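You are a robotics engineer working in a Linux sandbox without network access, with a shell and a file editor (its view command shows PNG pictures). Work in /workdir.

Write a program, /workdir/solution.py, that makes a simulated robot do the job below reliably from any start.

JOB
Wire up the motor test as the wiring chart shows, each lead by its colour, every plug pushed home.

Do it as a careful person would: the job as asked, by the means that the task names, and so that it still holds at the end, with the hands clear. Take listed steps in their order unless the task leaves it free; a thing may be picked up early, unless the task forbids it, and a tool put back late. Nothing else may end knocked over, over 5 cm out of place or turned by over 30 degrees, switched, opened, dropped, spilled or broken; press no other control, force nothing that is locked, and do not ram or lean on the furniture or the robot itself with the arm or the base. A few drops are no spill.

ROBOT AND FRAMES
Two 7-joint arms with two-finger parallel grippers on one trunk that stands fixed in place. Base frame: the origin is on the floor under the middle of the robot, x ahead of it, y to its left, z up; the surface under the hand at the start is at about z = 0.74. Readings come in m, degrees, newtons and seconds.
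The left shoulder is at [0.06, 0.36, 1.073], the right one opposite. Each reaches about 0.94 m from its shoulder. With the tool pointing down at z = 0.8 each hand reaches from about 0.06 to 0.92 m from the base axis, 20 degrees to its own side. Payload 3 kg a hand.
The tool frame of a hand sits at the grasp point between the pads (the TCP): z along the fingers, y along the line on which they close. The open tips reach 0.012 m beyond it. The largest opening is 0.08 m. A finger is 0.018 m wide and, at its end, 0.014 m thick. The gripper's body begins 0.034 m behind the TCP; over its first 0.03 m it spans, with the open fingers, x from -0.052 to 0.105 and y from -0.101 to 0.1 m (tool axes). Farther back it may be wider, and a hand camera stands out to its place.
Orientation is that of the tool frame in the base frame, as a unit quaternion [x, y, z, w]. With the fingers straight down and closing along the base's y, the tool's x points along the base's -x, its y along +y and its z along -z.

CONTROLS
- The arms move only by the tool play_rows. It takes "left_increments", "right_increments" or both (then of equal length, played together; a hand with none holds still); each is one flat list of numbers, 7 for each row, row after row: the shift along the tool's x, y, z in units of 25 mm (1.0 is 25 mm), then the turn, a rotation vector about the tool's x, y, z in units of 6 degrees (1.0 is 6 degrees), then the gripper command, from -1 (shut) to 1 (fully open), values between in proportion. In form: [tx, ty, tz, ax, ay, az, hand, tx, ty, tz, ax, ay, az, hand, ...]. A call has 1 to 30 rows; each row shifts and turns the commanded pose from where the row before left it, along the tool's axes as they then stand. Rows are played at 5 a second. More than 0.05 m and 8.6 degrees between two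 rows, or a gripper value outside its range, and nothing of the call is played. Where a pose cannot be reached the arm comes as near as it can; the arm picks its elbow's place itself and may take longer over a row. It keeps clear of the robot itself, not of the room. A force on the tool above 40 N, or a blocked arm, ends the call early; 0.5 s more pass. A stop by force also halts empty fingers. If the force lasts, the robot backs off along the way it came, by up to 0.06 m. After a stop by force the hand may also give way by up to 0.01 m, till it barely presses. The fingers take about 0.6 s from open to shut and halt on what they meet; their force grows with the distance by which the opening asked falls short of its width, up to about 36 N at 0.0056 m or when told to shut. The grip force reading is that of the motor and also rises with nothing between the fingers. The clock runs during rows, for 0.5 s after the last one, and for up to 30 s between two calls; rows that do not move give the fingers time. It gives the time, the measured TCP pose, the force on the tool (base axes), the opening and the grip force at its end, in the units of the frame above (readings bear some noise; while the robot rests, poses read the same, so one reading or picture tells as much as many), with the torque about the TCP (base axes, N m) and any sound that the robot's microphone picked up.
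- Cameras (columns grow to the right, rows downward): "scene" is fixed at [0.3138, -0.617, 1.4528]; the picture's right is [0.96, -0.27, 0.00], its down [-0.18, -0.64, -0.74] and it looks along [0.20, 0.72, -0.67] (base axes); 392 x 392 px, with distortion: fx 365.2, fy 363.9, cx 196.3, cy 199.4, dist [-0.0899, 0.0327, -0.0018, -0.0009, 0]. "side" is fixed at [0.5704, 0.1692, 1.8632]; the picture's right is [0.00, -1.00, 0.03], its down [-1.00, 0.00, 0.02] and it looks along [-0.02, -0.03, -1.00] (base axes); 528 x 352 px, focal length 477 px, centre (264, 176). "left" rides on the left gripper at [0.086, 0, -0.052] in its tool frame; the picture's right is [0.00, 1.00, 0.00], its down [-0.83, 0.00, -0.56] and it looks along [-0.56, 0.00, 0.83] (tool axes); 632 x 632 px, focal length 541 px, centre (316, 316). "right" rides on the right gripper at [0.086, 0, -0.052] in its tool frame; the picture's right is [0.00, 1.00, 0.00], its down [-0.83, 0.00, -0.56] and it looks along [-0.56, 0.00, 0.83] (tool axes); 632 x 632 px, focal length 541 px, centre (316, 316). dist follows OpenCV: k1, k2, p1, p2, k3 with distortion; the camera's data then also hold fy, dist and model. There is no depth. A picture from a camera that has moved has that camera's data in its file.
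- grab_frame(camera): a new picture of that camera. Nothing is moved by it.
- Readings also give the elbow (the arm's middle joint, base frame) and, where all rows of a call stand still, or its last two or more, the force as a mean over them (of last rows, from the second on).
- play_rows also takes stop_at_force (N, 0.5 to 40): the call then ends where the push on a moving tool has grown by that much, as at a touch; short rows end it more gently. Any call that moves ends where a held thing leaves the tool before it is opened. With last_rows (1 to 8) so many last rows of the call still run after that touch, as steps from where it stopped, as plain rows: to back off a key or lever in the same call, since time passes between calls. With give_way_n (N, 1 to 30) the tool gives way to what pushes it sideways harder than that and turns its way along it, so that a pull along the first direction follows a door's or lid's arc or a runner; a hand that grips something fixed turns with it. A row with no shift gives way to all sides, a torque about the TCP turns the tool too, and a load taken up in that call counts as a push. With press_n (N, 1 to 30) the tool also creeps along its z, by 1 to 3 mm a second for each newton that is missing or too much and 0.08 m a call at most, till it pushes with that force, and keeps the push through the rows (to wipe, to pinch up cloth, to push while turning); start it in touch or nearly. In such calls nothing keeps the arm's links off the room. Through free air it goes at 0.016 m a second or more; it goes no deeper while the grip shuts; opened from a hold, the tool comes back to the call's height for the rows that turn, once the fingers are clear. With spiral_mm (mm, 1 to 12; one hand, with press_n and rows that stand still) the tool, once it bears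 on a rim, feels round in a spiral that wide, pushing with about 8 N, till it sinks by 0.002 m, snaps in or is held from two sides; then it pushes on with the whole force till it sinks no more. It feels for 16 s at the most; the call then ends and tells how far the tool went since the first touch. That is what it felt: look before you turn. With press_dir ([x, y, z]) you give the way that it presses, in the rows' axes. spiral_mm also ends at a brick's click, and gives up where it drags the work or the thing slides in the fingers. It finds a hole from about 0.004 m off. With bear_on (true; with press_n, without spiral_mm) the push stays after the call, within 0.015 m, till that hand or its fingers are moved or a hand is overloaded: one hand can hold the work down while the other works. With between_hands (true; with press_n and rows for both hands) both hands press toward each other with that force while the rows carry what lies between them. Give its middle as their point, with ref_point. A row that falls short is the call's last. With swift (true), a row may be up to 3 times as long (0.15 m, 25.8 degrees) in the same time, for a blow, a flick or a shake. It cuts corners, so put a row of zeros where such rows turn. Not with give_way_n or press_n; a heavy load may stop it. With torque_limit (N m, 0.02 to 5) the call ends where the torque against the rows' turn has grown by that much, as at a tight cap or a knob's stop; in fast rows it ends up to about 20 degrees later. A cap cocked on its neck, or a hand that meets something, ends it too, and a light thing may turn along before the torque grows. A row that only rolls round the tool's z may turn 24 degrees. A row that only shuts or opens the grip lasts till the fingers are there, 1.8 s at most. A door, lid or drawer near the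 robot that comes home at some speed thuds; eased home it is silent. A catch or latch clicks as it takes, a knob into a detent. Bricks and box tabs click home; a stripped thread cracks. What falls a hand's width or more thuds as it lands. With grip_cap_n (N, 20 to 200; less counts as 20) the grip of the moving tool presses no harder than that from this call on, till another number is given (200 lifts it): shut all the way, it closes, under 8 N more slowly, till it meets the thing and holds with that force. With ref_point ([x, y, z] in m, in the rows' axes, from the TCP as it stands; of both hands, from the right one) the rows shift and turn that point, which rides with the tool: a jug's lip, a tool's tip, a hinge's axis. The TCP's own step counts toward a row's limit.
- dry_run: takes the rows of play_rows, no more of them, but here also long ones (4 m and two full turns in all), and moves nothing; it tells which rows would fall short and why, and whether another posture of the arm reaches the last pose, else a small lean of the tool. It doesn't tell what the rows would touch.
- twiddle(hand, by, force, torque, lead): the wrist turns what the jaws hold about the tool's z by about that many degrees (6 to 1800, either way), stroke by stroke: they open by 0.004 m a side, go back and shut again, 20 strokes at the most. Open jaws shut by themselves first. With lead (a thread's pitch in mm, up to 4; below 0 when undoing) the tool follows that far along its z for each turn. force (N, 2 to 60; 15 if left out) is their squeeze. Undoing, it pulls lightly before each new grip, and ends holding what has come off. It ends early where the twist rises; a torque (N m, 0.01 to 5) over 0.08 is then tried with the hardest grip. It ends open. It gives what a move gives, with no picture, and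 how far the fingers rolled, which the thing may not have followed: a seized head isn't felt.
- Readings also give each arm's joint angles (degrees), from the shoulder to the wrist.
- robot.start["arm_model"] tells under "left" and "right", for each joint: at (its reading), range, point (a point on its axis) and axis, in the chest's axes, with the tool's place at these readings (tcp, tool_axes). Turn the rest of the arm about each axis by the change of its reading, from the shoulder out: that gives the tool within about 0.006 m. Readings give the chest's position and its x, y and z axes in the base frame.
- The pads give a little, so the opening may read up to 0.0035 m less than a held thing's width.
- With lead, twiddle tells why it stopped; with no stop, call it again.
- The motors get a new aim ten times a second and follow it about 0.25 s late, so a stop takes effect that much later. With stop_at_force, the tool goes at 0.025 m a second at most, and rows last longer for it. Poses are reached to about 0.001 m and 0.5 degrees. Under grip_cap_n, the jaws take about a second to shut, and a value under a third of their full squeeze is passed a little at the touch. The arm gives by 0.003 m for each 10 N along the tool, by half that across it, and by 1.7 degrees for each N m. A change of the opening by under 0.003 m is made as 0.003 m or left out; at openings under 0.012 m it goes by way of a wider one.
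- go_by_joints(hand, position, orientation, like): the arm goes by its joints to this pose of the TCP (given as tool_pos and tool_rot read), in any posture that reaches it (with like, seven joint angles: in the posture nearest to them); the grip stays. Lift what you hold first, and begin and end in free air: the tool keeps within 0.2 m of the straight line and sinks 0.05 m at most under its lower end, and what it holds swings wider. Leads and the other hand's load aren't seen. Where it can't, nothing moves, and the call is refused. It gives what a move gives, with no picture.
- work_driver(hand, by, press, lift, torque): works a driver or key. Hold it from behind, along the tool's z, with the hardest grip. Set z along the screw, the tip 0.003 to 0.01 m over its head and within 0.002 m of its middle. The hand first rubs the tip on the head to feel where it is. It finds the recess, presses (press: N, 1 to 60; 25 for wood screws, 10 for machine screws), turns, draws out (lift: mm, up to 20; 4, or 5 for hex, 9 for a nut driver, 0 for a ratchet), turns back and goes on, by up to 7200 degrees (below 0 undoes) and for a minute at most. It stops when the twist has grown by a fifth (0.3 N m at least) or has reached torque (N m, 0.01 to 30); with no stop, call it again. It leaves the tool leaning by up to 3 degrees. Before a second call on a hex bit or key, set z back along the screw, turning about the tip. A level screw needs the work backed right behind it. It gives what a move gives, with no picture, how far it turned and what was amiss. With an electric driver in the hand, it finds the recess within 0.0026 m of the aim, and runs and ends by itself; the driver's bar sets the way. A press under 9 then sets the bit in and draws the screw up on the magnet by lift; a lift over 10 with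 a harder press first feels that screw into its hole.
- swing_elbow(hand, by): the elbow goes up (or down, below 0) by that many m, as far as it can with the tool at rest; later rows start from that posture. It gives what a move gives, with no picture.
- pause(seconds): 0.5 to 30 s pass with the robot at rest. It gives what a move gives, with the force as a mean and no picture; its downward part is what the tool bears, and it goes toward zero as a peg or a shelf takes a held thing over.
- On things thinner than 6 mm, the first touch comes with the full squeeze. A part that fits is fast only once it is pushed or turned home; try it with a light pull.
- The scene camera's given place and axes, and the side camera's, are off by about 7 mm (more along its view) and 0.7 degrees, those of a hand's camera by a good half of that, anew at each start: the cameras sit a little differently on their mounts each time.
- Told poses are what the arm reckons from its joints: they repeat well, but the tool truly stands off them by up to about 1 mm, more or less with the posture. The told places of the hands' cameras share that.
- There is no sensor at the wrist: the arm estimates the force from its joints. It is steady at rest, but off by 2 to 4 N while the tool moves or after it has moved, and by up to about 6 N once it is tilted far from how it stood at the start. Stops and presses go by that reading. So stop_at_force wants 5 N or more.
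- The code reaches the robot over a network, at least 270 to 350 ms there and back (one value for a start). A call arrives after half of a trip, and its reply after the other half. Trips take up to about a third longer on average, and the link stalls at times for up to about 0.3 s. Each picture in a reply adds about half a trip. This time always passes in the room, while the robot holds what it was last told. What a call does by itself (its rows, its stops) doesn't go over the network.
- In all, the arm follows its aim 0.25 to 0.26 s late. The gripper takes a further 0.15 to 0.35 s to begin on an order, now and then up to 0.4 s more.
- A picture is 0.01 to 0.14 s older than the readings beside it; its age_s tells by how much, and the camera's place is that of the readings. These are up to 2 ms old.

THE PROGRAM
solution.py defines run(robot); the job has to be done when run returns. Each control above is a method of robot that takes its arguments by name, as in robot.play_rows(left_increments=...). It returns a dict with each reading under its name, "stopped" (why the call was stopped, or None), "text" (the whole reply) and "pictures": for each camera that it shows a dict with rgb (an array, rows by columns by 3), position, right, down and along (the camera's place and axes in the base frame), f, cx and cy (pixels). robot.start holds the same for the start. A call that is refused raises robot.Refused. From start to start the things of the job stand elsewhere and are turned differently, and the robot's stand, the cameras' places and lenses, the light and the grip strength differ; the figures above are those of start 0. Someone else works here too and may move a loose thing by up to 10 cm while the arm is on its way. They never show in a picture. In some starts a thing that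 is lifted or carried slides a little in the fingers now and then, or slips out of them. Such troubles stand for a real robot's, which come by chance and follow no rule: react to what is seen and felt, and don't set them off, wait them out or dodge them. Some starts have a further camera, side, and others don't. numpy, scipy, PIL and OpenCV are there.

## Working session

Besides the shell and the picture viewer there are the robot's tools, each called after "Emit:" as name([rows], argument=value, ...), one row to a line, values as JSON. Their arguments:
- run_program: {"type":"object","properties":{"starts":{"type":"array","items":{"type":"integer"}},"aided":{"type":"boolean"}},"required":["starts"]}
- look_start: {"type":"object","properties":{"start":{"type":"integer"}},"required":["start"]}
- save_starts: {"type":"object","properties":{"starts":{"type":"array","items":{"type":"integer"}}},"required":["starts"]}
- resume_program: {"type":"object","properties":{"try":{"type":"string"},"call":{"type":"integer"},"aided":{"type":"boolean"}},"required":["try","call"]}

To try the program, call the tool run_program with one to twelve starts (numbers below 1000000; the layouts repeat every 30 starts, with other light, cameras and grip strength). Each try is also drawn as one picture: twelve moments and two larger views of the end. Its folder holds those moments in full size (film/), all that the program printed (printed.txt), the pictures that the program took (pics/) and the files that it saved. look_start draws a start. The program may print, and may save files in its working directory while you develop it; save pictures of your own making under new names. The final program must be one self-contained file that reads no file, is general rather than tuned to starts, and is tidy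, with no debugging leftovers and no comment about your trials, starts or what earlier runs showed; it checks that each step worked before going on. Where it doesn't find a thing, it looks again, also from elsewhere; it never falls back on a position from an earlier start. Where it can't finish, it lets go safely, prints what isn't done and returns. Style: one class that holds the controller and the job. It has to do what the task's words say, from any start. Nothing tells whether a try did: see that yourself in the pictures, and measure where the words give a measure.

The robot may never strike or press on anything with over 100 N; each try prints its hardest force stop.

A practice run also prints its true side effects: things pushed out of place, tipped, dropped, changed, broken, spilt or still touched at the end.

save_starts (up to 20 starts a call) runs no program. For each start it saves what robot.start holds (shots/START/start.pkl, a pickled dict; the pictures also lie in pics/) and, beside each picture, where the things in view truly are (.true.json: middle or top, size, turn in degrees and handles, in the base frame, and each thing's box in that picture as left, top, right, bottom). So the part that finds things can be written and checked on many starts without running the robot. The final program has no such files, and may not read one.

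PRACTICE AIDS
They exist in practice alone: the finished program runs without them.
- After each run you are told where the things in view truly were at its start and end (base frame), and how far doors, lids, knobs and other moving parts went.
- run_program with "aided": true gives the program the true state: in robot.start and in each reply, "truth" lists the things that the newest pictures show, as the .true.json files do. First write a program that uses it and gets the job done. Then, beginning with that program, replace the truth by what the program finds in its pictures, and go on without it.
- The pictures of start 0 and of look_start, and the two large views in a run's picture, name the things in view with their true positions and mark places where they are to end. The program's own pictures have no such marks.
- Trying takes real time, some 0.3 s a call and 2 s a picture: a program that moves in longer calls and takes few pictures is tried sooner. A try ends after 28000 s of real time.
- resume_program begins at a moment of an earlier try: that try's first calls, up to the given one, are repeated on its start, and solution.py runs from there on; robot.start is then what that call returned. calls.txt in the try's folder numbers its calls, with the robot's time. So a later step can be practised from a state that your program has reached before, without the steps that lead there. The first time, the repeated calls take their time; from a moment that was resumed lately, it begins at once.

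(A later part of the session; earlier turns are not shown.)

View /workdir/v/a.png

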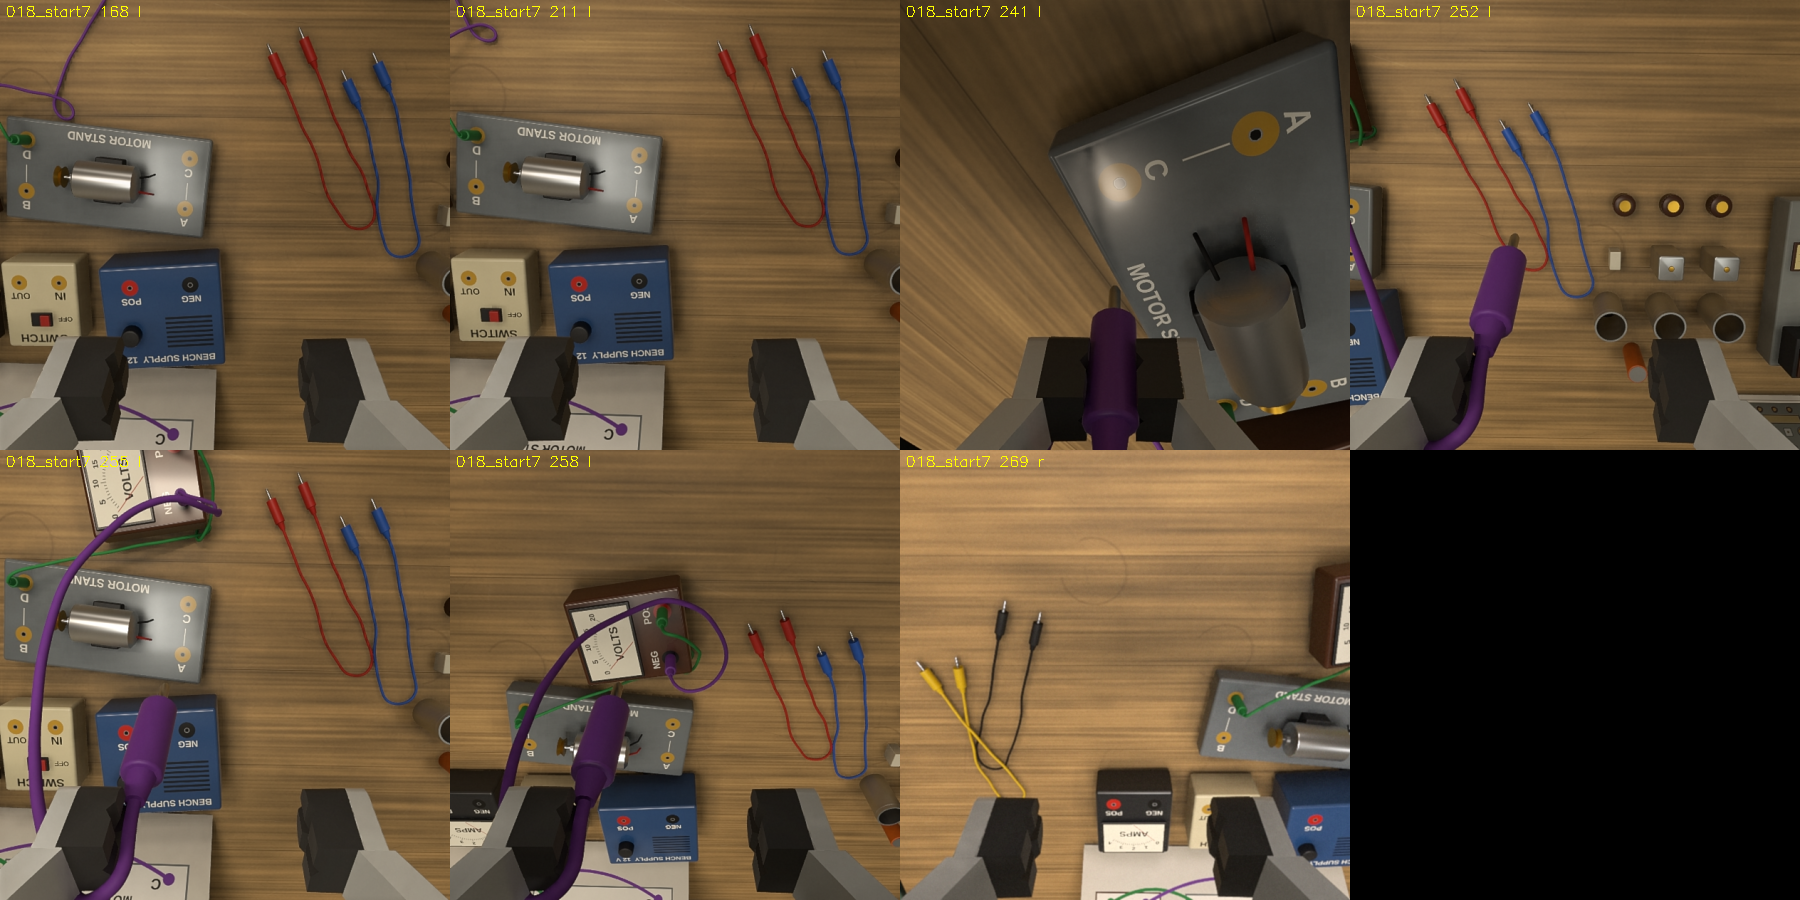

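```bash
cd /workdir; wc -l src/*.py; cat src/a_head.py src/b_motion.py
```

```text
  164 src/a_head.py
  179 src/b_motion.py
  452 src/c_vision.py
  603 src/d_job.py
   45 src/z_dev.py
 1443 total
"""Wires up the motor test as its wiring chart shows.

The hand cameras find the boxes, the leads and the chart. Each plug is picked off the table across
its barrel, turned in the air till it points along the fingers (the other hand holds its pin
meanwhile), aimed at its socket by sight and touch, and pressed home.

Lengths are in metres, angles in degrees. A hand's attitude is (yaw, roll, tilt) from "fingers down,
camera toward the robot". A plug is placed by the middle of its barrel's front face and by its axis,
which points to the tip of the pin.
"""
from itertools import combinations, product
from types import SimpleNamespace as Thing

import cv2
import numpy as np
from scipy.optimize import least_squares, minimize
from scipy.spatial import cKDTree
from scipy.spatial.transform import Rotation

SIDE = {"left": 1, "right": -1}
OTHER = {"left": "right", "right": "left"}
UP = np.array([0.0, 0.0, 1.0])
DOWN = np.diag([-1.0, 1.0, -1.0])
CAMERA_PLACE = np.array([0.0864, 0.0, -0.052])
CAMERA_AXIS = np.array([-0.5627, 0.0, 0.8267])
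TABLE = 0.74
RADIUS, BARREL, PIN = 0.006, 0.028, 0.014
LYING = TABLE + RADIUS
BITE = 0.0092           # how far beyond the TCP a barrel is taken from the table
PROUD = 0.021           # how far beyond the TCP a barrel's face stands for plugging
HANG = 0.47             # from the TCP down to the tip of a lead's other plug
REACH = 0.785           # from the shoulder, with the fingers down
TURNING_HEIGHT = 1.03

# Spots on a plug's outline: how far ahead of the barrel's face, the radius there, the angle round
# the axis, and the way that the edge faces (0 sideways, 1 ahead, -1 back).
OUTLINE = {
    "sides": [(-length, RADIUS, side * 90, 0) for side in (-1, 1) for length in np.linspace(0.001, 0.026, 12)],
    "face": [(0, RADIUS, side * angle, 1) for side in (-1, 1) for angle in range(24, 70, 7)],
    "back": [(-BARREL, 0.0058, side * angle, -1) for side in (-1, 1) for angle in (44, 52, 60, 68)],
    "pin": [(length, min(0.00183, 0.001 + 0.3 * (PIN - length)), side * 90, 0)
            for side in (-1, 1) for length in np.linspace(0.0005, 0.0135, 14)],
    "tip": [(PIN, 0.0009, angle, 1) for angle in (-45, -20, 1, 20, 45)]}
SPOTS = np.concatenate(list(OUTLINE.values()))
PARTS = np.array([part for part, spots in OUTLINE.items() for _ in spots])
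ON_PIN = SPOTS[:, 0] > 0

# Colours as chroma, (r - g, g - b) / (r + g + b), once the table is balanced to WOOD_RGB.
WOOD_RGB = np.array([1.25, 1.0, 0.675])
WOOD = np.array([0.082, 0.108])
LEADS = {"black": (0.02, 0.03), "red": (0.47, 0.045), "yellow": (0.105, 0.295),
         "blue": (-0.125, -0.215), "green": (-0.29, 0.245), "purple": (0.17, -0.21)}
# Paints of the boxes: chroma, and brightness as a share of the table's.
PAINTS = {"blue": (-0.13, -0.22, 0.6), "cream": (0.02, 0.07, 1.6), "black": (0.02, 0.03, 0.3),
          "brown": (0.17, 0.05, 0.5), "grey": (-0.015, 0.0, 0.95), "white": (0.015, 0.04, 1.7),
          "red": (0.47, 0.02, 0.8), "brass": (0.11, 0.24, 1.1)}
# Boxes in their own axes, x away from the reader. Areas are (x0, x1, y0, y1).
METER = dict(top=0.791, body=(-0.022, 0.1, -0.051, 0.051), humps=[],
             marks=[("white", (0.037, 0.097, -0.043, 0.043))],
             sockets={"NEG": (0, 0.028, "black"), "POS": (0, -0.028, "red")})
BOXES = {
    "supply": dict(top=0.811, paint="blue", body=(-0.025, 0.101, -0.069, 0.069),
                   humps=[(0.827, (0.045, 0.073, -0.052, -0.024))],
                   marks=[("black", (0.047, 0.071, -0.049, -0.027))],
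                   sockets={"NEG": (0, 0.035, "black"), "POS": (0, -0.035, "red")}),
    "switch": dict(top=0.791, paint="cream", body=(-0.025, 0.082, -0.044, 0.044),
                   humps=[(0.805, (0.036, 0.06, -0.016, 0.016))],
                   marks=[("black", (0.039, 0.057, -0.013, 0.013)),
                          ("red", (0.042, 0.057, -0.001, 0.01))],
                   sockets={"IN": (0, 0.024, "brass"), "OUT": (0, -0.024, "brass")}),
    "ammeter": dict(METER, paint="black"),
    "voltmeter": dict(METER, paint="brown"),
    "stand": dict(top=0.773, paint="grey", body=(-0.054, 0.064, -0.121, 0.121), marks=[],
                  humps=[(0.825, (-0.02, 0.031, -0.06, 0.045))],
                  sockets={"A": (0.03, 0.095, "brass"), "B": (0.03, -0.095, "brass"),
                           "C": (-0.03, 0.095, "brass"), "D": (-0.03, -0.095, "brass")}),
}
BACK_ROW = ["supply NEG", "supply POS", "switch IN", "switch OUT", "ammeter NEG", "ammeter POS"]


class Setback(Exception):
    """A step did not work."""


class Moved(Setback):
    """A box is not where it was."""


def unit(vector):
    return vector / (np.linalg.norm(vector, axis=-1, keepdims=True) + 1e-12)


def span(a, b):
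    """Distance between two places as seen from above."""
    return float(np.hypot(a[0] - b[0], a[1] - b[1]))


def heading(angle):
    return np.array([np.cos(np.radians(angle)), np.sin(np.radians(angle)), 0.0])


def bearing(vector):
    return float(np.degrees(np.arctan2(vector[1], vector[0])))


def wrap(angle):
    return (angle + 180) % 360 - 180


def turned(yaw, roll=0.0, tilt=0.0):
    return Rotation.from_euler("ZXY", [yaw, roll, tilt], degrees=True).as_matrix()


def tool_axes(attitude):
    return turned(*attitude) @ DOWN


def goal(place, attitude, opening=None, step=0.045):
    return Thing(place=np.array(place, float), attitude=np.array(attitude, float),
                 opening=opening, step=step)


def lattice(xs, ys, z=0.0):
    x, y = np.meshgrid(xs, ys, indexing="ij")
    return np.stack([x, y, np.full(x.shape, z)], -1)


def within(points, area):
    x, y = points[..., 0], points[..., 1]
    return (x > area[0]) & (x < area[1]) & (y > area[2]) & (y < area[3])


def pixels(view, points):
    local = (points - view.place) @ view.axes
    return local[..., :2] / np.maximum(local[..., 2:], 1e-3) * view.focal + view.centre


def on_plane(view, pixel, point, normal=UP):
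    ray = view.axes @ np.append((np.asarray(pixel) - view.centre) / view.focal, 1.0)
    return view.place + ray * ((point - view.place) @ normal) / (ray @ normal)


def sample(image, where):
    """The image's values at pixel places of any shape; zero outside."""
    flat = np.asarray(where, "f4").reshape(-1, 2)
    padded = np.pad(flat, ((0, -len(flat) % 1024), (0, 0))).reshape(-1, 1024, 2)
    values = cv2.remap(image, padded, None, cv2.INTER_LINEAR)
    return values.reshape((-1,) + image.shape[2:])[:len(flat)].reshape(
        np.shape(where)[:-1] + image.shape[2:])


def blur(image, sigma):
    return cv2.GaussianBlur(np.asarray(image, "f4"), (0, 0), sigma)


def peaks(score, count, apart):
    """Indices of the highest separate maxima."""
    score = score.copy()
    for _ in range(count):
        i, j = np.unravel_index(score.argmax(), score.shape)
        yield i, j
        score[max(i - apart, 0):i + apart, max(j - apart, 0):j + apart] = -np.inf


class Wiring:
    """The controller of both arms, and the job."""

    def __init__(self, robot):
        self.robot = robot
        self.state = robot.start
        self.opening = {hand: self.width(hand) for hand in SIDE}
        self.cameras = {}
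        self.boxes = {}
        self.chart = {}
        self.overview = []
        self.home = {}
        self.held = {}
        self.laid = {}
        self.cables = {}
        self.clutter = np.zeros((0, 3))
        self.misses = []
        self.stuck = set()

    # ------------------------------------------------------------------ moving

    def place(self, hand):
        return np.array(self.state[hand + "_tool_pos"], float)

    def axes(self, hand):
        return Rotation.from_quat(self.state[hand + "_tool_rot"]).as_matrix()

    def attitude(self, hand):
        yaw, roll, tilt = Rotation.from_matrix(self.axes(hand) @ DOWN).as_euler("ZXY", degrees=True)
        return np.array([self.wrist_yaw(hand, yaw), roll, tilt])

    def width(self, hand):
        return self.state[hand + "_opening"]

    def force(self, hand):
        return np.array(self.state[hand + "_ft_force"], float)

    @staticmethod
    def wrist_yaw(hand, yaw):
        """The same yaw, counted the way round that the wrist can turn."""
        return SIDE[hand] * ((SIDE[hand] * yaw + 237.5) % 360 - 237.5)

    @staticmethod
    def shoulder(hand):
        return np.array([0.06, 0.36 * SIDE[hand], 1.073])

    def yaw_range(self, hand, place):
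        """The inward yaws that the wrist allows with the fingers down."""
        swing = -SIDE[hand] * bearing(place - self.shoulder(hand))
        return max(-192 - swing, -232), min(102 - swing, 117)

    def reaches(self, hand, place, yaw=None):
        low, high = self.yaw_range(hand, place)
        return (0.31 < span(place, self.shoulder(hand)) < REACH
                and (yaw is None or low <= SIDE[hand] * self.wrist_yaw(hand, yaw) <= high))

    def row(self, hand, shift=(0, 0, 0), turn=(0, 0, 0)):
        return [*(np.asarray(shift) / 0.025), *(np.asarray(turn) / 6), self.opening[hand] / 0.04 - 1]

    def rows_to(self, hand, goals):
        place, attitude, axes, rows = self.place(hand), self.attitude(hand), self.axes(hand), []
        for target in goals:
            if target.opening is not None:
                self.opening[hand] = target.opening
            shift, turn = target.place - place, target.attitude - attitude
            angle = np.hypot(turn[0], turn[2]) + abs(turn[1])
            count = max(1, int(np.ceil(max(np.linalg.norm(shift) / target.step, angle / 8.3))))
            for k in range(1, count + 1):
                new = tool_axes(attitude + turn * k / count)
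                rows.append(self.row(hand, axes.T @ shift / count,
                                     Rotation.from_matrix(axes.T @ new).as_rotvec(degrees=True)))
                axes = new
            place, attitude = target.place, target.attitude
        return rows

    def play(self, rows, settle=0, **options):
        """Plays the rows of one hand or both; tells whether all of them ran."""
        count = max(len(some) for some in rows.values()) + settle
        rows = {hand: some + [self.row(hand)] * (count - len(some)) for hand, some in rows.items()}
        for first in range(0, count, 30):
            flat = {hand + "_increments": [float(v) for row in some[first:first + 30] for v in row]
                    for hand, some in rows.items()}
            try:
                self.state = self.robot.play_rows(**flat, **options)
            except self.robot.Refused as refusal:
                raise Setback(f"a move was refused: {refusal}") from None
            if self.state["stopped"]:
                note("STOP", self.state["stopped"][:260])  #D
                return False
        return True

    def move(self, plan, settle=0, **options):
        """Takes each hand in the plan through its goals; tells whether all arrived."""
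        ran = self.play({hand: self.rows_to(hand, goals) for hand, goals in plan.items()},
                        settle, **options)
        for hand, goals in plan.items():  #D
            note("   move", hand, goals[-1].place, goals[-1].attitude.round(), "err", ((self.place(hand) - goals[-1].place) * 1000).round(1), "F", self.force(hand), "w", self.width(hand), "q", np.round(self.state[hand + "_joint angles"]).astype(int))  #D
        return ran and all(self.is_at(hand, goals[-1]) for hand, goals in plan.items())

    def is_at(self, hand, target):
        return (np.linalg.norm(self.place(hand) - target.place) < 0.012
                and np.abs(self.attitude(hand) - target.attitude).max() < 3)

    def must_move(self, plan, settle=0):
        if not self.move(plan, settle):
            raise Setback("an arm did not get where it was sent")

    def set_fingers(self, hand, opening):
        self.opening[hand] = opening
        self.play({hand: [self.row(hand)] * 2})
        if opening == 0 and self.state[hand + "_grasp_force"] < 15:
            self.play({hand: [self.row(hand)] * 3})
        note("   fingers", hand, opening, self.width(hand), self.state[hand + "_grasp_force"])  #D
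        return self.width(hand)

    def aloft(self, hand, target, height=0.97):
        """Goals that take a hand up, over and down to the target."""
        here, goals = self.place(hand), []
        if span(here, target.place) > 0.03 or np.abs(self.attitude(hand) - target.attitude).max() > 15:
            if here[2] < height - 0.02:
                goals.append(goal([*here[:2], height], self.attitude(hand)))
            if target.place[2] < height:
                goals.append(goal([*target.place[:2], height], target.attitude, target.opening))
        return goals + [target]

    @staticmethod
    def parking(hand):
        """Where a hand waits, out of the other one's way and turned so that it can help."""
        return goal([0.42, 0.48 * SIDE[hand], 1.1], (-90 * SIDE[hand], 0, 0))

    def twists(self, hand, target):
        """Whether rows to this goal would roll the upper arm far from its posture with the elbow up."""
        return (abs(self.state[hand + "_joint angles"][2]) > 22
                or abs(target.attitude[0] - self.attitude(hand)[0]) > 60)

    def swing_to(self, hand, target):
        """Goes by the joints to a goal in free air, into the posture with the elbow up."""
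        swing = -SIDE[hand] * bearing(target.place - self.shoulder(hand))
        try:
            self.state = self.robot.go_by_joints(
                hand=hand, position=target.place.tolist(),
                orientation=Rotation.from_matrix(tool_axes(target.attitude)).as_quat().tolist(),
                like=[swing, 0, 0, 130, 0, 50, float(swing + SIDE[hand] * target.attitude[0])])
            note("   swing", hand, target.place, target.attitude.round(), np.round(self.state[hand + "_joint angles"]).astype(int), self.state["stopped"])  #D
        except self.robot.Refused as refusal:
            note("SWING REFUSED", hand, target.place, target.attitude, refusal)  #D
            return False
        return self.is_at(hand, target)

    def rise(self, hand, height):
        here = self.place(hand)
        if here[2] < height - 0.02:
            self.move({hand: [goal([*here[:2], height], self.attitude(hand), step=0.03)]})

    def send(self, hand, target, by_joints=False):
        """Sends a hand through free air to a goal; tells whether it arrived."""
        for stuck in (False, True):
            if stuck or by_joints or self.twists(hand, target):
                self.rise(hand, 0.97)
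                self.swing_to(hand, goal([*target.place[:2], max(target.place[2], 0.97)], target.attitude))
            if (self.is_at(hand, target) and target.opening is None) or self.move({hand: self.aloft(hand, target)}):
                return True
        return False

    def visit(self, hand, target):
        """Sends one hand out of the way and the other to a goal; tells whether that one arrived."""
        parking = self.parking(OTHER[hand])
        self.send(OTHER[hand], parking, not self.is_at(OTHER[hand], parking))
        return self.send(hand, target)

    def clear_hands(self):
        for hand in sorted(SIDE, key=lambda hand: -SIDE[hand] * self.place(hand)[1]):
            self.send(hand, goal(self.parking(hand).place, (0, 0, 0)))

    @staticmethod
    def viewpoint(point, distance, yaw=0.0, tilt=22.0, opening=0.044):
        axes = tool_axes((yaw, 0, tilt))
        return goal(point - axes @ (CAMERA_AXIS * distance + CAMERA_PLACE), (yaw, 0, tilt), opening)
```

```bash
cd /workdir; cat src/c_vision.py
```

```text
    # ------------------------------------------------------------------ seeing

    def snapshot(self, hand):
        picture = self.robot.grab_frame(camera=hand)["pictures"][hand]
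        return Thing(hand=hand, rgb=picture["rgb"].astype("f4"), focal=picture["f"],
                     centre=np.array([picture["cx"], picture["cy"]]) - 0.5,
                     place=np.array(picture["position"], float),
                     axes=np.array([picture[key] for key in ("right", "down", "along")], float).T,
                     tool=self.place(hand), tool_axes=self.axes(hand), width=self.width(hand))

    def calibrate(self, shots):
        """Finds a hand camera's colour cast, and from the pads' edges its true place on the hand."""
        shot = shots[0]
        grey = blur(np.mean([np.log(s.rgb.mean(2) + 20) for s in shots], 0), 1.3)
        across, down = cv2.Sobel(grey, cv2.CV_32F, 1, 0) / 8, cv2.Sobel(grey, cv2.CV_32F, 0, 1) / 8
        half, edges = np.mean([s.width for s in shots]) / 2, []
        for side in (-1, 1):
            for start, end, slope in (((0.009, 0.0092, -0.0055), (0.009, 0.0092, 0.0065), side * across),
                                      ((0.007, 0.00815, -0.0065), (-0.007, 0.00815, -0.0065), side * across),
                                      ((0.009, 0.002, 0.0084), (0.009, 0.008, 0.0084), -0.5 * down)):
                points = (np.linspace(start, end, 10) + [0, half, 0]) * [1, side, 1]
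                edges.append(((points @ shot.tool_axes.T + shot.tool - shot.place) @ shot.axes, slope))

        def match(shifts, roll=0.0):
            total = 0
            for points, slope in edges:
                local = (points - shifts[:, None]) @ turned(roll)
                found = sample(slope, local[..., :2] / local[..., 2:] * shot.focal + shot.centre)
                total = total + np.sqrt(np.maximum(found.mean(1), 1e-4))
            return total / len(edges)

        shifts = np.concatenate([lattice(np.arange(-0.012, 0.012, 0.0003), np.arange(-0.013, 0.013, 0.0004),
                                         depth).reshape(-1, 3) for depth in np.arange(-0.018, 0.018, 0.0007)])
        first = np.append(shifts[match(shifts).argmax()] * 1000, 0)
        best = minimize(lambda x: -match(x[None, :3] / 1000, x[3])[0], first, method="Nelder-Mead",
                        options=dict(initial_simplex=np.vstack([first, first + 0.3 * np.eye(4)]),
                                     xatol=0.01, fatol=1e-6))
        table = np.median(np.concatenate([s.rgb[20:300:4, ::4].reshape(-1, 3) for s in shots]), 0)
        gain = WOOD_RGB / table
        gain /= gain.mean()
        note("calibrate", shot.hand, best.x.round(2), round(-best.fun, 2), gain.round(2), table)  #D
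        return Thing(shift=best.x[:3] / 1000, roll=best.x[3], gain=gain.astype("f4"),
                     level=float(table @ gain + 18), quality=-best.fun)

    def develop(self, shot):
        """Adds the true camera pose, chroma and brightness, and a mask of the own fingers."""
        camera = self.cameras[shot.hand]
        view = Thing(**vars(shot))
        view.place, view.axes = shot.place + shot.axes @ camera.shift, shot.axes @ turned(camera.roll)
        view.rgb = shot.rgb * camera.gain + 6
        soft = blur(view.rgb, 0.7)
        total = soft.sum(2)
        chroma = -np.diff(soft, axis=2) / total[..., None]
        wooden = np.linalg.norm(chroma - WOOD, axis=2) < 0.035
        level = np.median(total[wooden]) if wooden.mean() > 0.15 else 0.8 * camera.level
        view.tones = np.dstack([chroma, np.log(total / level)]).astype("f4")
        view.free = np.ones(total.shape, "f4")
        for side in (-1, 1):
            corners = np.array([(x, side * (shot.width / 2 + y), z) for x in (-0.0095, 0.0095) for y, z in (
                (-0.0005, 0.011), (0.013, 0.011), (-0.0005, -0.008), (0.018, -0.008), (0.012, -0.034),
                (0.036, -0.034))]) @ shot.tool_axes.T + shot.tool
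            cv2.fillConvexPoly(view.free, cv2.convexHull(pixels(view, corners).astype("i4")), 0.0)
        view.shares = {}
        return view

    def look(self, hand):
        return self.develop(self.snapshot(hand))

    @staticmethod
    def share(view, colour):
        """How much each pixel looks like a lead of this colour, from 0 to 1."""
        if colour not in view.shares:
            way = np.array(LEADS[colour]) - WOOD
            length = np.linalg.norm(way)
            offset = view.tones[..., :2] - WOOD
            along, beside = offset @ way / length ** 2, offset @ [-way[1], way[0]] / length
            if colour == "black":
                dark = -view.tones[..., 2]
                share = (np.clip(2 * dark + 1.6 * np.minimum(along, 1) - 1.2, 0, 1) * np.clip(along / 0.3, 0, 1)
                         * np.clip(4 * dark - 0.4, 0, 1) * np.clip(4.4 - 2 * along, 0, 1))
            else:
                share = np.clip((along - 0.3) / 0.4, 0, 1)
            share *= np.exp(-0.5 * (beside / 0.07) ** 2)
            view.shares[colour] = share.astype("f4")
        return view.shares[colour]

    @staticmethod
    def find_ring(view, guess, reach=0.006):
        """The middle of the socket ring near the guess, and how clear it is."""
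        circle = np.array([heading(angle) for angle in range(0, 360, 12)])
        rings = np.array([0.0012, 0.0027, 0.0044, 0.0082, 0.0108])[:, None, None] * circle
        tones = view.tones * np.float32([1, 1, 0.15])
        centre = np.array(guess, float)
        for radius, pitch in ((reach, 0.0005), (0.0006, 0.0001)):
            steps = np.arange(-radius, radius + 1e-9, pitch)
            centres = (lattice(steps, steps) + centre).reshape(-1, 3)
            where = pixels(view, centres[:, None, None] + rings)
            seen = sample(tones, where)
            valid = sample(view.free, where[:, 4]) > 0.99

            def typical(values):
                return np.sort(values * valid, 1)[:, 5:24].mean(1)

            step = seen[:, 3] - seen[:, 4]
            outline = typical(np.einsum("nkc,nc->nk", step, unit(np.median(step, 1))))
            hole, rim, face = seen[:, 0, :, 2], seen[:, 1, :, 2], seen[:, 2, :, 2]
            core = np.maximum(typical(rim - np.maximum(hole, face)), 0.5 * typical(face - hole))
            score = outline + np.maximum(core, 0)
            centre = centres[score.argmax()]
        return centre, float(score.max())

    def cable_over(self, view, hole, colours):
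        """The way from a hole to the cable that crosses its socket, if one does."""
        circle = np.array([heading(angle) for angle in range(0, 360, 5)])
        chords = []
        for colour in colours:
            share = sample(self.share(view, colour), pixels(view, hole + np.multiply.outer((0.012, 0.0135), circle)))
            ridge = share.mean(0) - np.maximum(np.roll(share, 5, 1), np.roll(share, -5, 1)).mean(0)
            first = ridge.argmax()
            second = np.where(circle @ circle[first] < 0.5, ridge, 0).argmax()
            offset = 0.0127 * np.linalg.norm(circle[first] + circle[second]) / 2
            if ridge[second] > 0.15: note("   ridge", colour, ridge[first].round(2), ridge[second].round(2), offset.round(4))  #D
            if ridge[second] > 0.35 and offset < 0.009:
                way = unit(np.cross(circle[first] - circle[second], UP))
                chords.append((offset, way if way @ circle[first] > 0 else -way))
                note("cable", colour, "offset %.1f" % (offset * 1000), ridge[first].round(2), ridge[second].round(2))  #D
        return min(chords, key=lambda chord: chord[0])[1] if chords else None

    def socket(self, name):
        box, label = name.split()
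        return self.on_box(self.boxes[box], *BOXES[box]["sockets"][label][:2])

    @staticmethod
    def on_box(box, x, y):
        return box.place + turned(box.yaw) @ [x, y, 0]

    def match_box(self, name, views):
        """Matches a painted plan of the box to the views, then sets it by its socket rings."""
        model, pitch = BOXES[name], 0.002
        x0, x1, y0, y1 = model["body"]
        plan = lattice(np.arange(x0 + 0.004, x1 - 0.002, pitch), np.arange(y0 + 0.004, y1 - 0.002, pitch))
        weights = np.float32([1, 1, 0.02 if name == "stand" else 0.08])
        tone = {key: np.float32([a, b, np.log(c)]) * weights for key, (a, b, c) in PAINTS.items()}
        painted = np.zeros(plan.shape, "f4") + tone[model["paint"]]
        for paint, area in model["marks"]:
            painted[within(plan, area)] = tone[paint]
        for x, y, paint in model["sockets"].values():
            painted[np.linalg.norm(plan - [x, y, 0], axis=2) < 0.0095] = tone[paint]
        painted = blur(painted, 0.8)

        steps, middle = np.arange(-0.44, 0.44, pitch), np.array([0.63, 0.05, model["top"]])
        mosaic, cover = 0, 1e-6
        for view in views:
            where = pixels(view, lattice(steps, steps) + middle)
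            glare = sample(blur(view.tones[..., 2], 5), where)
            weight = 1e4 * (sample(view.free, where) * np.exp(
                -((where - view.centre) ** 2).sum(2) / 250 ** 2 - 6 * glare))[..., None]
            mosaic, cover = mosaic + weight * sample(blur(view.tones * weights, 1.5), where), cover + weight
        mosaic, guesses = (mosaic / cover).astype("f4"), []
        for yaw in range(-36, 37, 3):
            image = sample(mosaic, ((lattice(steps, steps) @ turned(yaw).T)[..., 1::-1] - steps[0]) / pitch)
            score = cv2.matchTemplate(image, painted, cv2.TM_CCOEFF_NORMED)
            mean = cv2.boxFilter(image[..., :2], -1, plan.shape[1::-1], anchor=(0, 0))
            score -= 3 * np.linalg.norm(mean - painted[..., :2].mean((0, 1)), axis=2)[:len(score), :score.shape[1]]
            for i, j in peaks(score, 2, 15):
                place = middle + turned(yaw) @ ([steps[i], steps[j], 0] - plan[0, 0])
                guesses.append(Thing(name=name, place=place, yaw=yaw, score=float(score[i, j])))
        rivals = []
        for guess in sorted(guesses, key=lambda g: -g.score):
            if len(rivals) < 3 and all(span(guess.place, rival.place) > 0.03 for rival in rivals):
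                rivals.append(guess)
        for rival in rivals:
            rival.score += 2 * min(self.set_by_rings(rival, views), 0.2)
        note("box", name, [(r.place[:2].round(3), round(r.yaw), round(r.score, 2)) for r in rivals])  #D
        return [rival for rival in rivals if rival.score > 0.5]

    def find_boxes(self, views):
        """Takes the best set of matches in which no two boxes share a place."""
        sets = [boxes for boxes in product(*(self.match_box(name, views) for name in BOXES))
                if all(span(self.on_box(a, 0.03, 0), self.on_box(b, 0.03, 0)) > 0.08
                       for a, b in combinations(boxes, 2))]
        if sets:
            self.boxes = {box.name: box for box in max(sets, key=lambda boxes: sum(b.score for b in boxes))}
        return bool(sets)

    def set_by_rings(self, box, views):
        """Shifts and turns a box onto the rings of its empty sockets; gives their mean clearness."""
        planned, found, scores = [], [], []
        for label, (x, y, _) in BOXES[box.name]["sockets"].items():
            if f"{box.name} {label}" not in self.home:
                guess = self.on_box(box, x, y)
                rings = [self.find_ring(view, guess) for view in views
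                         if sample(view.free, pixels(view, guess)) > 0.99]
                centre, score = max(rings, key=lambda ring: ring[1], default=(guess, 0.0))
                scores.append(score)
                if score > 0.05:
                    planned.append([x, y, 0])
                    found.append(centre)
        if len(found) > 1:
            a, b = np.array(planned) - np.mean(planned, 0), np.array(found) - np.mean(found, 0)
            box.yaw = bearing([(a * b).sum(), np.cross(a, b)[:, 2].sum()])
        if found:
            box.place = np.mean(found, 0) - turned(box.yaw) @ np.mean(planned, 0)
        return float(np.mean(scores)) if scores else 0.1

    def read_chart(self, view, foot):
        """Pairs the terminals by the colours of their dots on the chart, which leans near foot."""
        size = view.focal / np.linalg.norm(view.place - foot)
        paper = ((np.linalg.norm(view.tones[..., :2] - PAINTS["white"][:2], axis=2) < 0.05)
                 & (view.tones[..., 2] > np.percentile(view.tones[..., 2], 95) - 0.55)).astype("u1")
        clear = view.free * self.off_boxes(view)
        _, labels, stats, _ = cv2.connectedComponentsWithStats(cv2.morphologyEx(
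            cv2.morphologyEx(paper * (clear > 0), cv2.MORPH_CLOSE, np.ones((5, 5))),
            cv2.MORPH_OPEN, np.ones((5, 5))))
        if len(stats) < 2:
            return {}
        sheet = np.zeros(paper.shape, "f4")
        cv2.fillConvexPoly(sheet, cv2.convexHull(cv2.findNonZero(
            (labels == 1 + stats[1:, cv2.CC_STAT_AREA].argmax()).astype("u1"))), 1.0)
        steps = np.arange(-16, 17) / size
        radius = np.linalg.norm(lattice(steps, steps), axis=2)
        disc, halo = (radius < 0.0042).astype("f4"), ((radius > 0.008) & (radius < 0.012)).astype("f4")
        around = cv2.filter2D(paper.astype("f4"), -1, halo / halo.sum())
        white = np.median(view.tones[(sheet > 0) & (paper > 0)], 0)
        ink = np.clip((white[2] - 0.6 - view.tones[..., 2]) / 0.4, 0, 1) * (
            np.linalg.norm(view.tones[..., :2] - white[:2], axis=2) < 0.08)
        hues = {colour: unit(np.array(chroma) - white[:2]) for colour, chroma in LEADS.items() if colour != "black"}
        tint = view.tones[..., :2] - white[:2]
        dots = []
        for colour in LEADS:
            dyed = ink if colour == "black" else np.clip(
                np.linalg.norm(tint, axis=2) / 0.08 - 0.7, 0, 1) * (unit(tint) @ hues[colour] > 0.9)
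            score = cv2.filter2D(dyed.astype("f4"), -1, disc / disc.sum()) * np.minimum(around / 0.6, 1)
            score = blur(score * sheet * clear, 1)
            for i, j in peaks(score, 2, int(0.015 * size)):
                dots.append(Thing(colour=colour, score=score[i, j], place=on_plane(
                    view, (j, i), foot, unit(np.array([-1.0, 0.0, 0.6])))))
        note("dots", [(d.colour[:3], round(float(d.score), 2)) for d in dots])  #D
        if min(dot.score for dot in dots) < 0.55:
            return {}

        def misfit(row):
            places = np.array([dot.place for dot in row])
            return np.linalg.svd(places - places.mean(0))[1][1]

        back = sorted(min(combinations(dots, 6), key=misfit), key=lambda dot: -dot.place[1])
        along = unit(back[-1].place - back[0].place)
        front = sorted((dot for dot in dots if all(dot is not b for b in back)), key=lambda dot: dot.place @ along)

        def depth(dot):
            return np.linalg.norm(np.cross(dot.place - back[0].place, along))

        note('chart', misfit(back), [d.colour[:3] for d in back], [(d.colour[:3], round(depth(d), 3)) for d in front])  #D
        if misfit(back) > 0.022 or min(depth(dot) for dot in front) < 0.02:
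            return {}
        order = back + sorted(front[:2], key=depth) + sorted(front[2:4], key=depth) + front[4:]
        names = BACK_ROW + ["stand A", "stand C", "stand B", "stand D", "voltmeter NEG", "voltmeter POS"]
        return {colour: [name for name, dot in zip(names, order) if dot.colour == colour] for colour in LEADS}

    def find_plugs(self, view, colour, height=LYING):
        """The plugs of a colour that lie flat at this height, the clearest first."""
        share = self.share(view, colour) * view.free
        steps = np.arange(-0.4, 0.4, 0.0015)
        floor = lattice(steps, steps) + on_plane(view, view.centre, height * UP)
        image = sample(share, pixels(view, floor))
        likely = (blur(image, 2) > 0.5) & (blur(image, 10) < 0.6)
        middles = floor[likely & (self.ground(floor) < height)]
        layers = np.dstack([share, np.maximum(share, 0.5 * (1 - view.free))]) - 0.5

        def mean(layer, xs, ys, angle):
            points = lattice(np.linspace(*xs), [y * side for y in ys for side in (-1, 1)]).reshape(-1, 3)
            return sample(layers, pixels(view, middles[:, None] + points @ turned(angle).T))[..., layer].mean(1) + 0.5

        scores = np.zeros((36, len(middles)))
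        for k in range(36 if len(middles) else 0):
            barrel = mean(0, (-0.012, 0.012, 7), (0.001, 0.004), k * 10)
            flanks = mean(1, (-0.017, 0.017, 8), (0.0085, 0.011), k * 10)
            front = mean(1, (0.019, 0.026, 3), (0.003, 0.005), k * 10)
            neck = mean(0, (-0.028, -0.017, 5), (0.001,), k * 10)
            shoulders = mean(1, (-0.031, -0.022, 3), (0.005, 0.0075), k * 10)
            scores[k] = (barrel - flanks) * (1 - 0.8 * front) * (1 - 0.7 * shoulders) * (0.4 + 0.6 * neck)
        plugs = []
        while len(plugs) < 6 and scores.size and scores.max() > 0.3:
            k, n = np.unravel_index(scores.argmax(), scores.shape)
            axis = heading(k * 10)
            guess = Thing(colour=colour, front=middles[n] + axis * BARREL / 2, axis=axis)
            plug = self.fit_plug(view, guess, turned(k * 10), (3, 3, 0.3, 1, 10))
            plug.score = scores[k, n] * (0.6 * plug.sides + 0.4 * plug.face) * (0.4 + 0.3 * sum(self.ends(view, plug)))
            plug.parts = (scores[k, n], *self.ends(view, plug))  #D
            plugs.append(plug)
            scores[:, within((middles - middles[n]) @ turned(k * 10), (-0.028, 0.015, -0.008, 0.008))] = 0
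        return sorted((plug for plug in plugs if plug.score > 0.2), key=lambda plug: -plug.score)

    def ends(self, view, plug):
        """How clearly a lying plug has a pin before it and a cable behind it, each from 0 to 1."""
        frame = turned(bearing(plug.axis))
        lengths = np.linspace(0.002, 0.022, 9)[:, None] * [1, 0, 0] + np.array([0, -0.005, 0.005])[:, None, None] * [0, 1, 0]
        tails = np.array([lengths @ turned(180 + bend).T + [-back, shift, -0.002] for bend in range(-120, 121, 6)
                          for back in (0.04, 0.046) for shift in (-0.002, 0, 0.002)])
        where = pixels(view, plug.front + tails @ frame.T)
        if plug.colour == "black":
            seen = -sample(view.tones[..., 2], where) / 0.4
        else:
            seen = sample(self.share(view, plug.colour), where) / 0.6
        ridge = np.where(sample(view.free, where[:, 0]) > 0.5, np.clip(seen[:, 0] - seen[:, 1:].max(1), 0, 1), 0.6)
        strip = lattice(np.linspace(0.006, 0.012, 5), [-0.0045, -0.001, 0, 0.001, 0.0045])
        tones = sample(view.tones * np.float32([1, 1, 0.15]), pixels(view, plug.front + strip @ frame.T))
        contrast = np.linalg.norm(tones[:, 1:4, None] - tones[:, None, ::4], axis=3).min(2).max(1)
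        return float(np.clip(contrast / 0.07, 0, 1).mean()), float(ridge.mean(1).max())

    @staticmethod
    def outline(view, front, axis):
        """Pixels on a plug's outline and their outward normals, for one pose or many."""
        along, radius, angle, end = SPOTS.T[..., None]
        axis = axis[..., None, :]
        centres = front[..., None, :] + along * axis
        ahead = ((view.place - centres) * axis).sum(-1, keepdims=True)
        toward = view.place - centres - ahead * axis
        grazing = np.minimum(radius / np.linalg.norm(toward, axis=-1, keepdims=True), 0.99)
        near = np.where(end == 0, grazing, -np.sign(ahead) * end * np.cos(np.radians(angle)))
        radial = near * unit(toward) + np.sign(angle) * np.sqrt(1 - near ** 2) * np.cross(axis, unit(toward))
        points = centres + radius * radial
        tangent = np.where(end == 0, axis, np.cross(axis, radial))
        outward = np.where(end == 0, radial, end * axis)
        where = pixels(view, points)
        normal = unit(pixels(view, points + 1e-4 * tangent) - where)[..., ::-1] * [1, -1]
        return where, normal * np.sign(((pixels(view, points + 1e-4 * outward) - where) * normal).sum(-1))[..., None]

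    def trace(self, view, colour, where, normal, scope):
        """Moves outline pixels along their normals onto the barrel's edge; tells how sure each is."""
        offsets = np.arange(-scope, scope + 0.01, 0.5)
        normal = normal[:, None]
        line = where[:, None] + offsets[:, None] * normal
        contrast = np.linalg.norm(np.sqrt(sample(view.rgb, line + 1.2 * normal))
                                  - np.sqrt(sample(view.rgb, line - 1.2 * normal)), axis=2)
        share = self.share(view, colour)
        drop = sample(share, line - 3 * normal) - sample(share, line + 3 * normal)
        merit = (np.minimum(contrast, 2 + 0.2 * contrast) * np.clip(drop + 0.1, 0, 0.5)
                 * np.exp(-0.5 * (offsets / scope) ** 2))
        rough = offsets[merit.argmax(1)]
        weight = (contrast * np.exp(-0.5 * ((offsets - rough[:, None]) / 2) ** 2)) ** 4 + 1e-9
        offset = (weight * offsets).sum(1) / weight.sum(1)
        return where + offset[:, None] * normal[:, 0], np.clip((merit.max(1) - 0.15) / 0.4, 0, 1)

    def fit_plug(self, view, plug, frame, leeway):
        """Fits a barrel to the edges in a view.

        The frame's first axis lies along the plug. The leeway is how far off the guess may be: in
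        shifts along the frame's axes (mm), then in turns about its second and third (degrees).
        """
        leeway = np.array(leeway, float)

        def posed(x):
            axis = Rotation.from_rotvec(frame @ [0, x[3], x[4]], degrees=True).apply(plug.axis)
            return plug.front + frame @ x[:3] / 1000 + (axis - plug.axis) * BARREL / 2, axis

        def misses(x):
            return ((self.outline(view, *posed(x))[0] - edges) * normals).sum(1)

        def residuals(x):
            miss = misses(x)
            return np.append(0.85 * trust * np.sign(miss) * np.sqrt(np.log1p(miss ** 2)), x / leeway)

        x = np.zeros(5)
        for scope in (0.004, 0.002, 0.0008):
            where, normals = self.outline(view, *posed(x))
            edges, trust = self.trace(view, plug.colour, where, normals,
                                      2 + scope * view.focal / np.linalg.norm(view.place - plug.front))
            trust[ON_PIN] = 0
            x = least_squares(residuals, x, x_scale=leeway, max_nfev=15, xtol=1e-3, ftol=1e-3).x
        agree = trust * (np.abs(misses(x)) < 1.5)
        front, axis = posed(x)
        return Thing(colour=plug.colour, front=front, axis=axis,
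                     sides=float(agree[PARTS == "sides"].mean()), face=float(agree[PARTS == "face"].mean()))

    def edges(self, view, colour):
        """Edge strength in 16 directions: of the edges that lead out of this colour, and of all."""
        def slopes(image):
            return np.stack([cv2.Sobel(image, cv2.CV_32F, *order) / 8 for order in ((1, 0), (0, 1))], -1)

        light = slopes(np.sqrt(blur(view.rgb, 1)))
        own = slopes(blur(-1.5 * view.tones[..., 2] if colour == "black" else self.share(view, colour), 1.5))
        maps = []
        for angle in np.arange(16) * 22.5:
            across, along = turned(angle).T[:2, :2].astype("f4")
            step = np.maximum(np.linalg.norm(light @ across, axis=2) - 0.7 * np.linalg.norm(light @ along, axis=2), 0)
            strength = 1.25 * step / (step + 0.25)
            maps.append([strength * np.clip(own @ across / -0.04, 0, 1), strength])
        return np.array(maps)

    def find_held(self, view, plug, turns):
        """Finds a plug between the pads, where it may have slid and turned by one of these angles."""
        side, middle = view.tool_axes[:, 1], self.middle(plug)
        sight = unit(middle - view.place)
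        frame = np.array([np.cross(side, sight), sight, side]) / 1000
        sharp = self.edges(view, plug.colour)
        broad = np.array([[cv2.dilate(image, np.ones((5, 7))) for image in pair] for pair in sharp])
        share = blur(self.share(view, plug.colour), 2) - 0.5

        def posed(x):
            axes = Rotation.from_rotvec(x[:, 3:] * side, degrees=True).apply(plug.axis)
            return middle + x[:, :3] @ frame + axes * BARREL / 2, axes

        def merit(x, maps):
            fronts, axes = posed(x)
            where, normal = self.outline(view, fronts, axes)
            way = np.round(np.arctan2(normal[..., 1], normal[..., 0]) * 8 / np.pi).astype(int) % 16
            column, row = np.clip(np.round(where), 0, len(share) - 1).astype(int).transpose(2, 0, 1)
            cosine = axes @ -sight
            sine = np.sqrt(1 - cosine ** 2)
            shown = ~ON_PIN | (np.outer(sine, SPOTS[:, 0] - 0.0005) > -RADIUS * cosine[:, None])
            seen = maps[way, ON_PIN.astype(int), row, column] * shown
            left, right = np.split((seen - 0.45 * shown)[:, PARTS == "pin"], 2, 1)
            neck, pin = (sample(share, pixels(view, fronts + axes * length)) for length in (-0.04, 0.01))
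            shift = x[:, :3] @ frame
            sag = np.abs((np.cross(axes, side) * shift).sum(1))
            return (sum(weight * seen[:, PARTS == part].mean(1)
                        for part, weight in (("sides", 1), ("face", 1.2), ("back", 0.8), ("tip", 0.5)))
                    + 0.06 * sine * (left + right + 2 * np.minimum(left, right)).sum(1) + 0.3 * (neck - pin)
                    - 0.012 * np.minimum(np.abs(x[:, 3]), 20 + 0.2 * np.abs(x[:, 3]))
                    - 30 * np.linalg.norm(shift, axis=1) - 60 * np.minimum(sag, 0.004))

        grid = np.array(list(product(range(-10, 11), (-4, 0, 4), (-1, 0, 1), turns)), float)
        scores, found, chance = merit(grid, broad), [], np.random.default_rng(0)
        for _ in range(4):
            best = grid[scores.argmax()]
            scores[(np.abs(grid - best) < [2.5, 9, 9, 11]).all(1)] = -np.inf
            for spread in (1, 0.6, 0.35, 0.2):
                near = best + chance.normal(size=(200, 4)) * [0.6, 2, 0.5, 3 * (len(turns) > 1)] * spread
                best = near[np.argsort(merit(near, sharp))[-8:]].mean(0)
            found.append(best)
        fronts, axes = posed(np.array(found))
        scores = merit(np.array(found), sharp)
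        return Thing(colour=plug.colour, front=fronts[scores.argmax()], axis=axes[scores.argmax()], score=scores.max())

    def ground(self, points):
        """Height of the table or of the box top under these points."""
        height = np.full(points.shape[:-1], TABLE)
        for name, box in self.boxes.items():
            height[within((points - box.place) @ turned(box.yaw), BOXES[name]["body"])] = BOXES[name]["top"]
        return height

    def off_boxes(self, view, margin=0.005):
        """Mask of the pixels that show no box."""
        mask = np.ones(view.free.shape, "f4")
        for name, box in self.boxes.items():
            for top, (x0, x1, y0, y1) in [(BOXES[name]["top"], BOXES[name]["body"])] + BOXES[name]["humps"]:
                corners = [self.on_box(box, x, y) + UP * (z - box.place[2]) for x, y, z in product(
                    (x0 - margin, x1 + margin), (y0 - margin, y1 + margin), (TABLE, top))]
                cv2.fillConvexPoly(mask, cv2.convexHull(pixels(view, np.array(corners)).astype("i4")), 0.0)
        return mask
```

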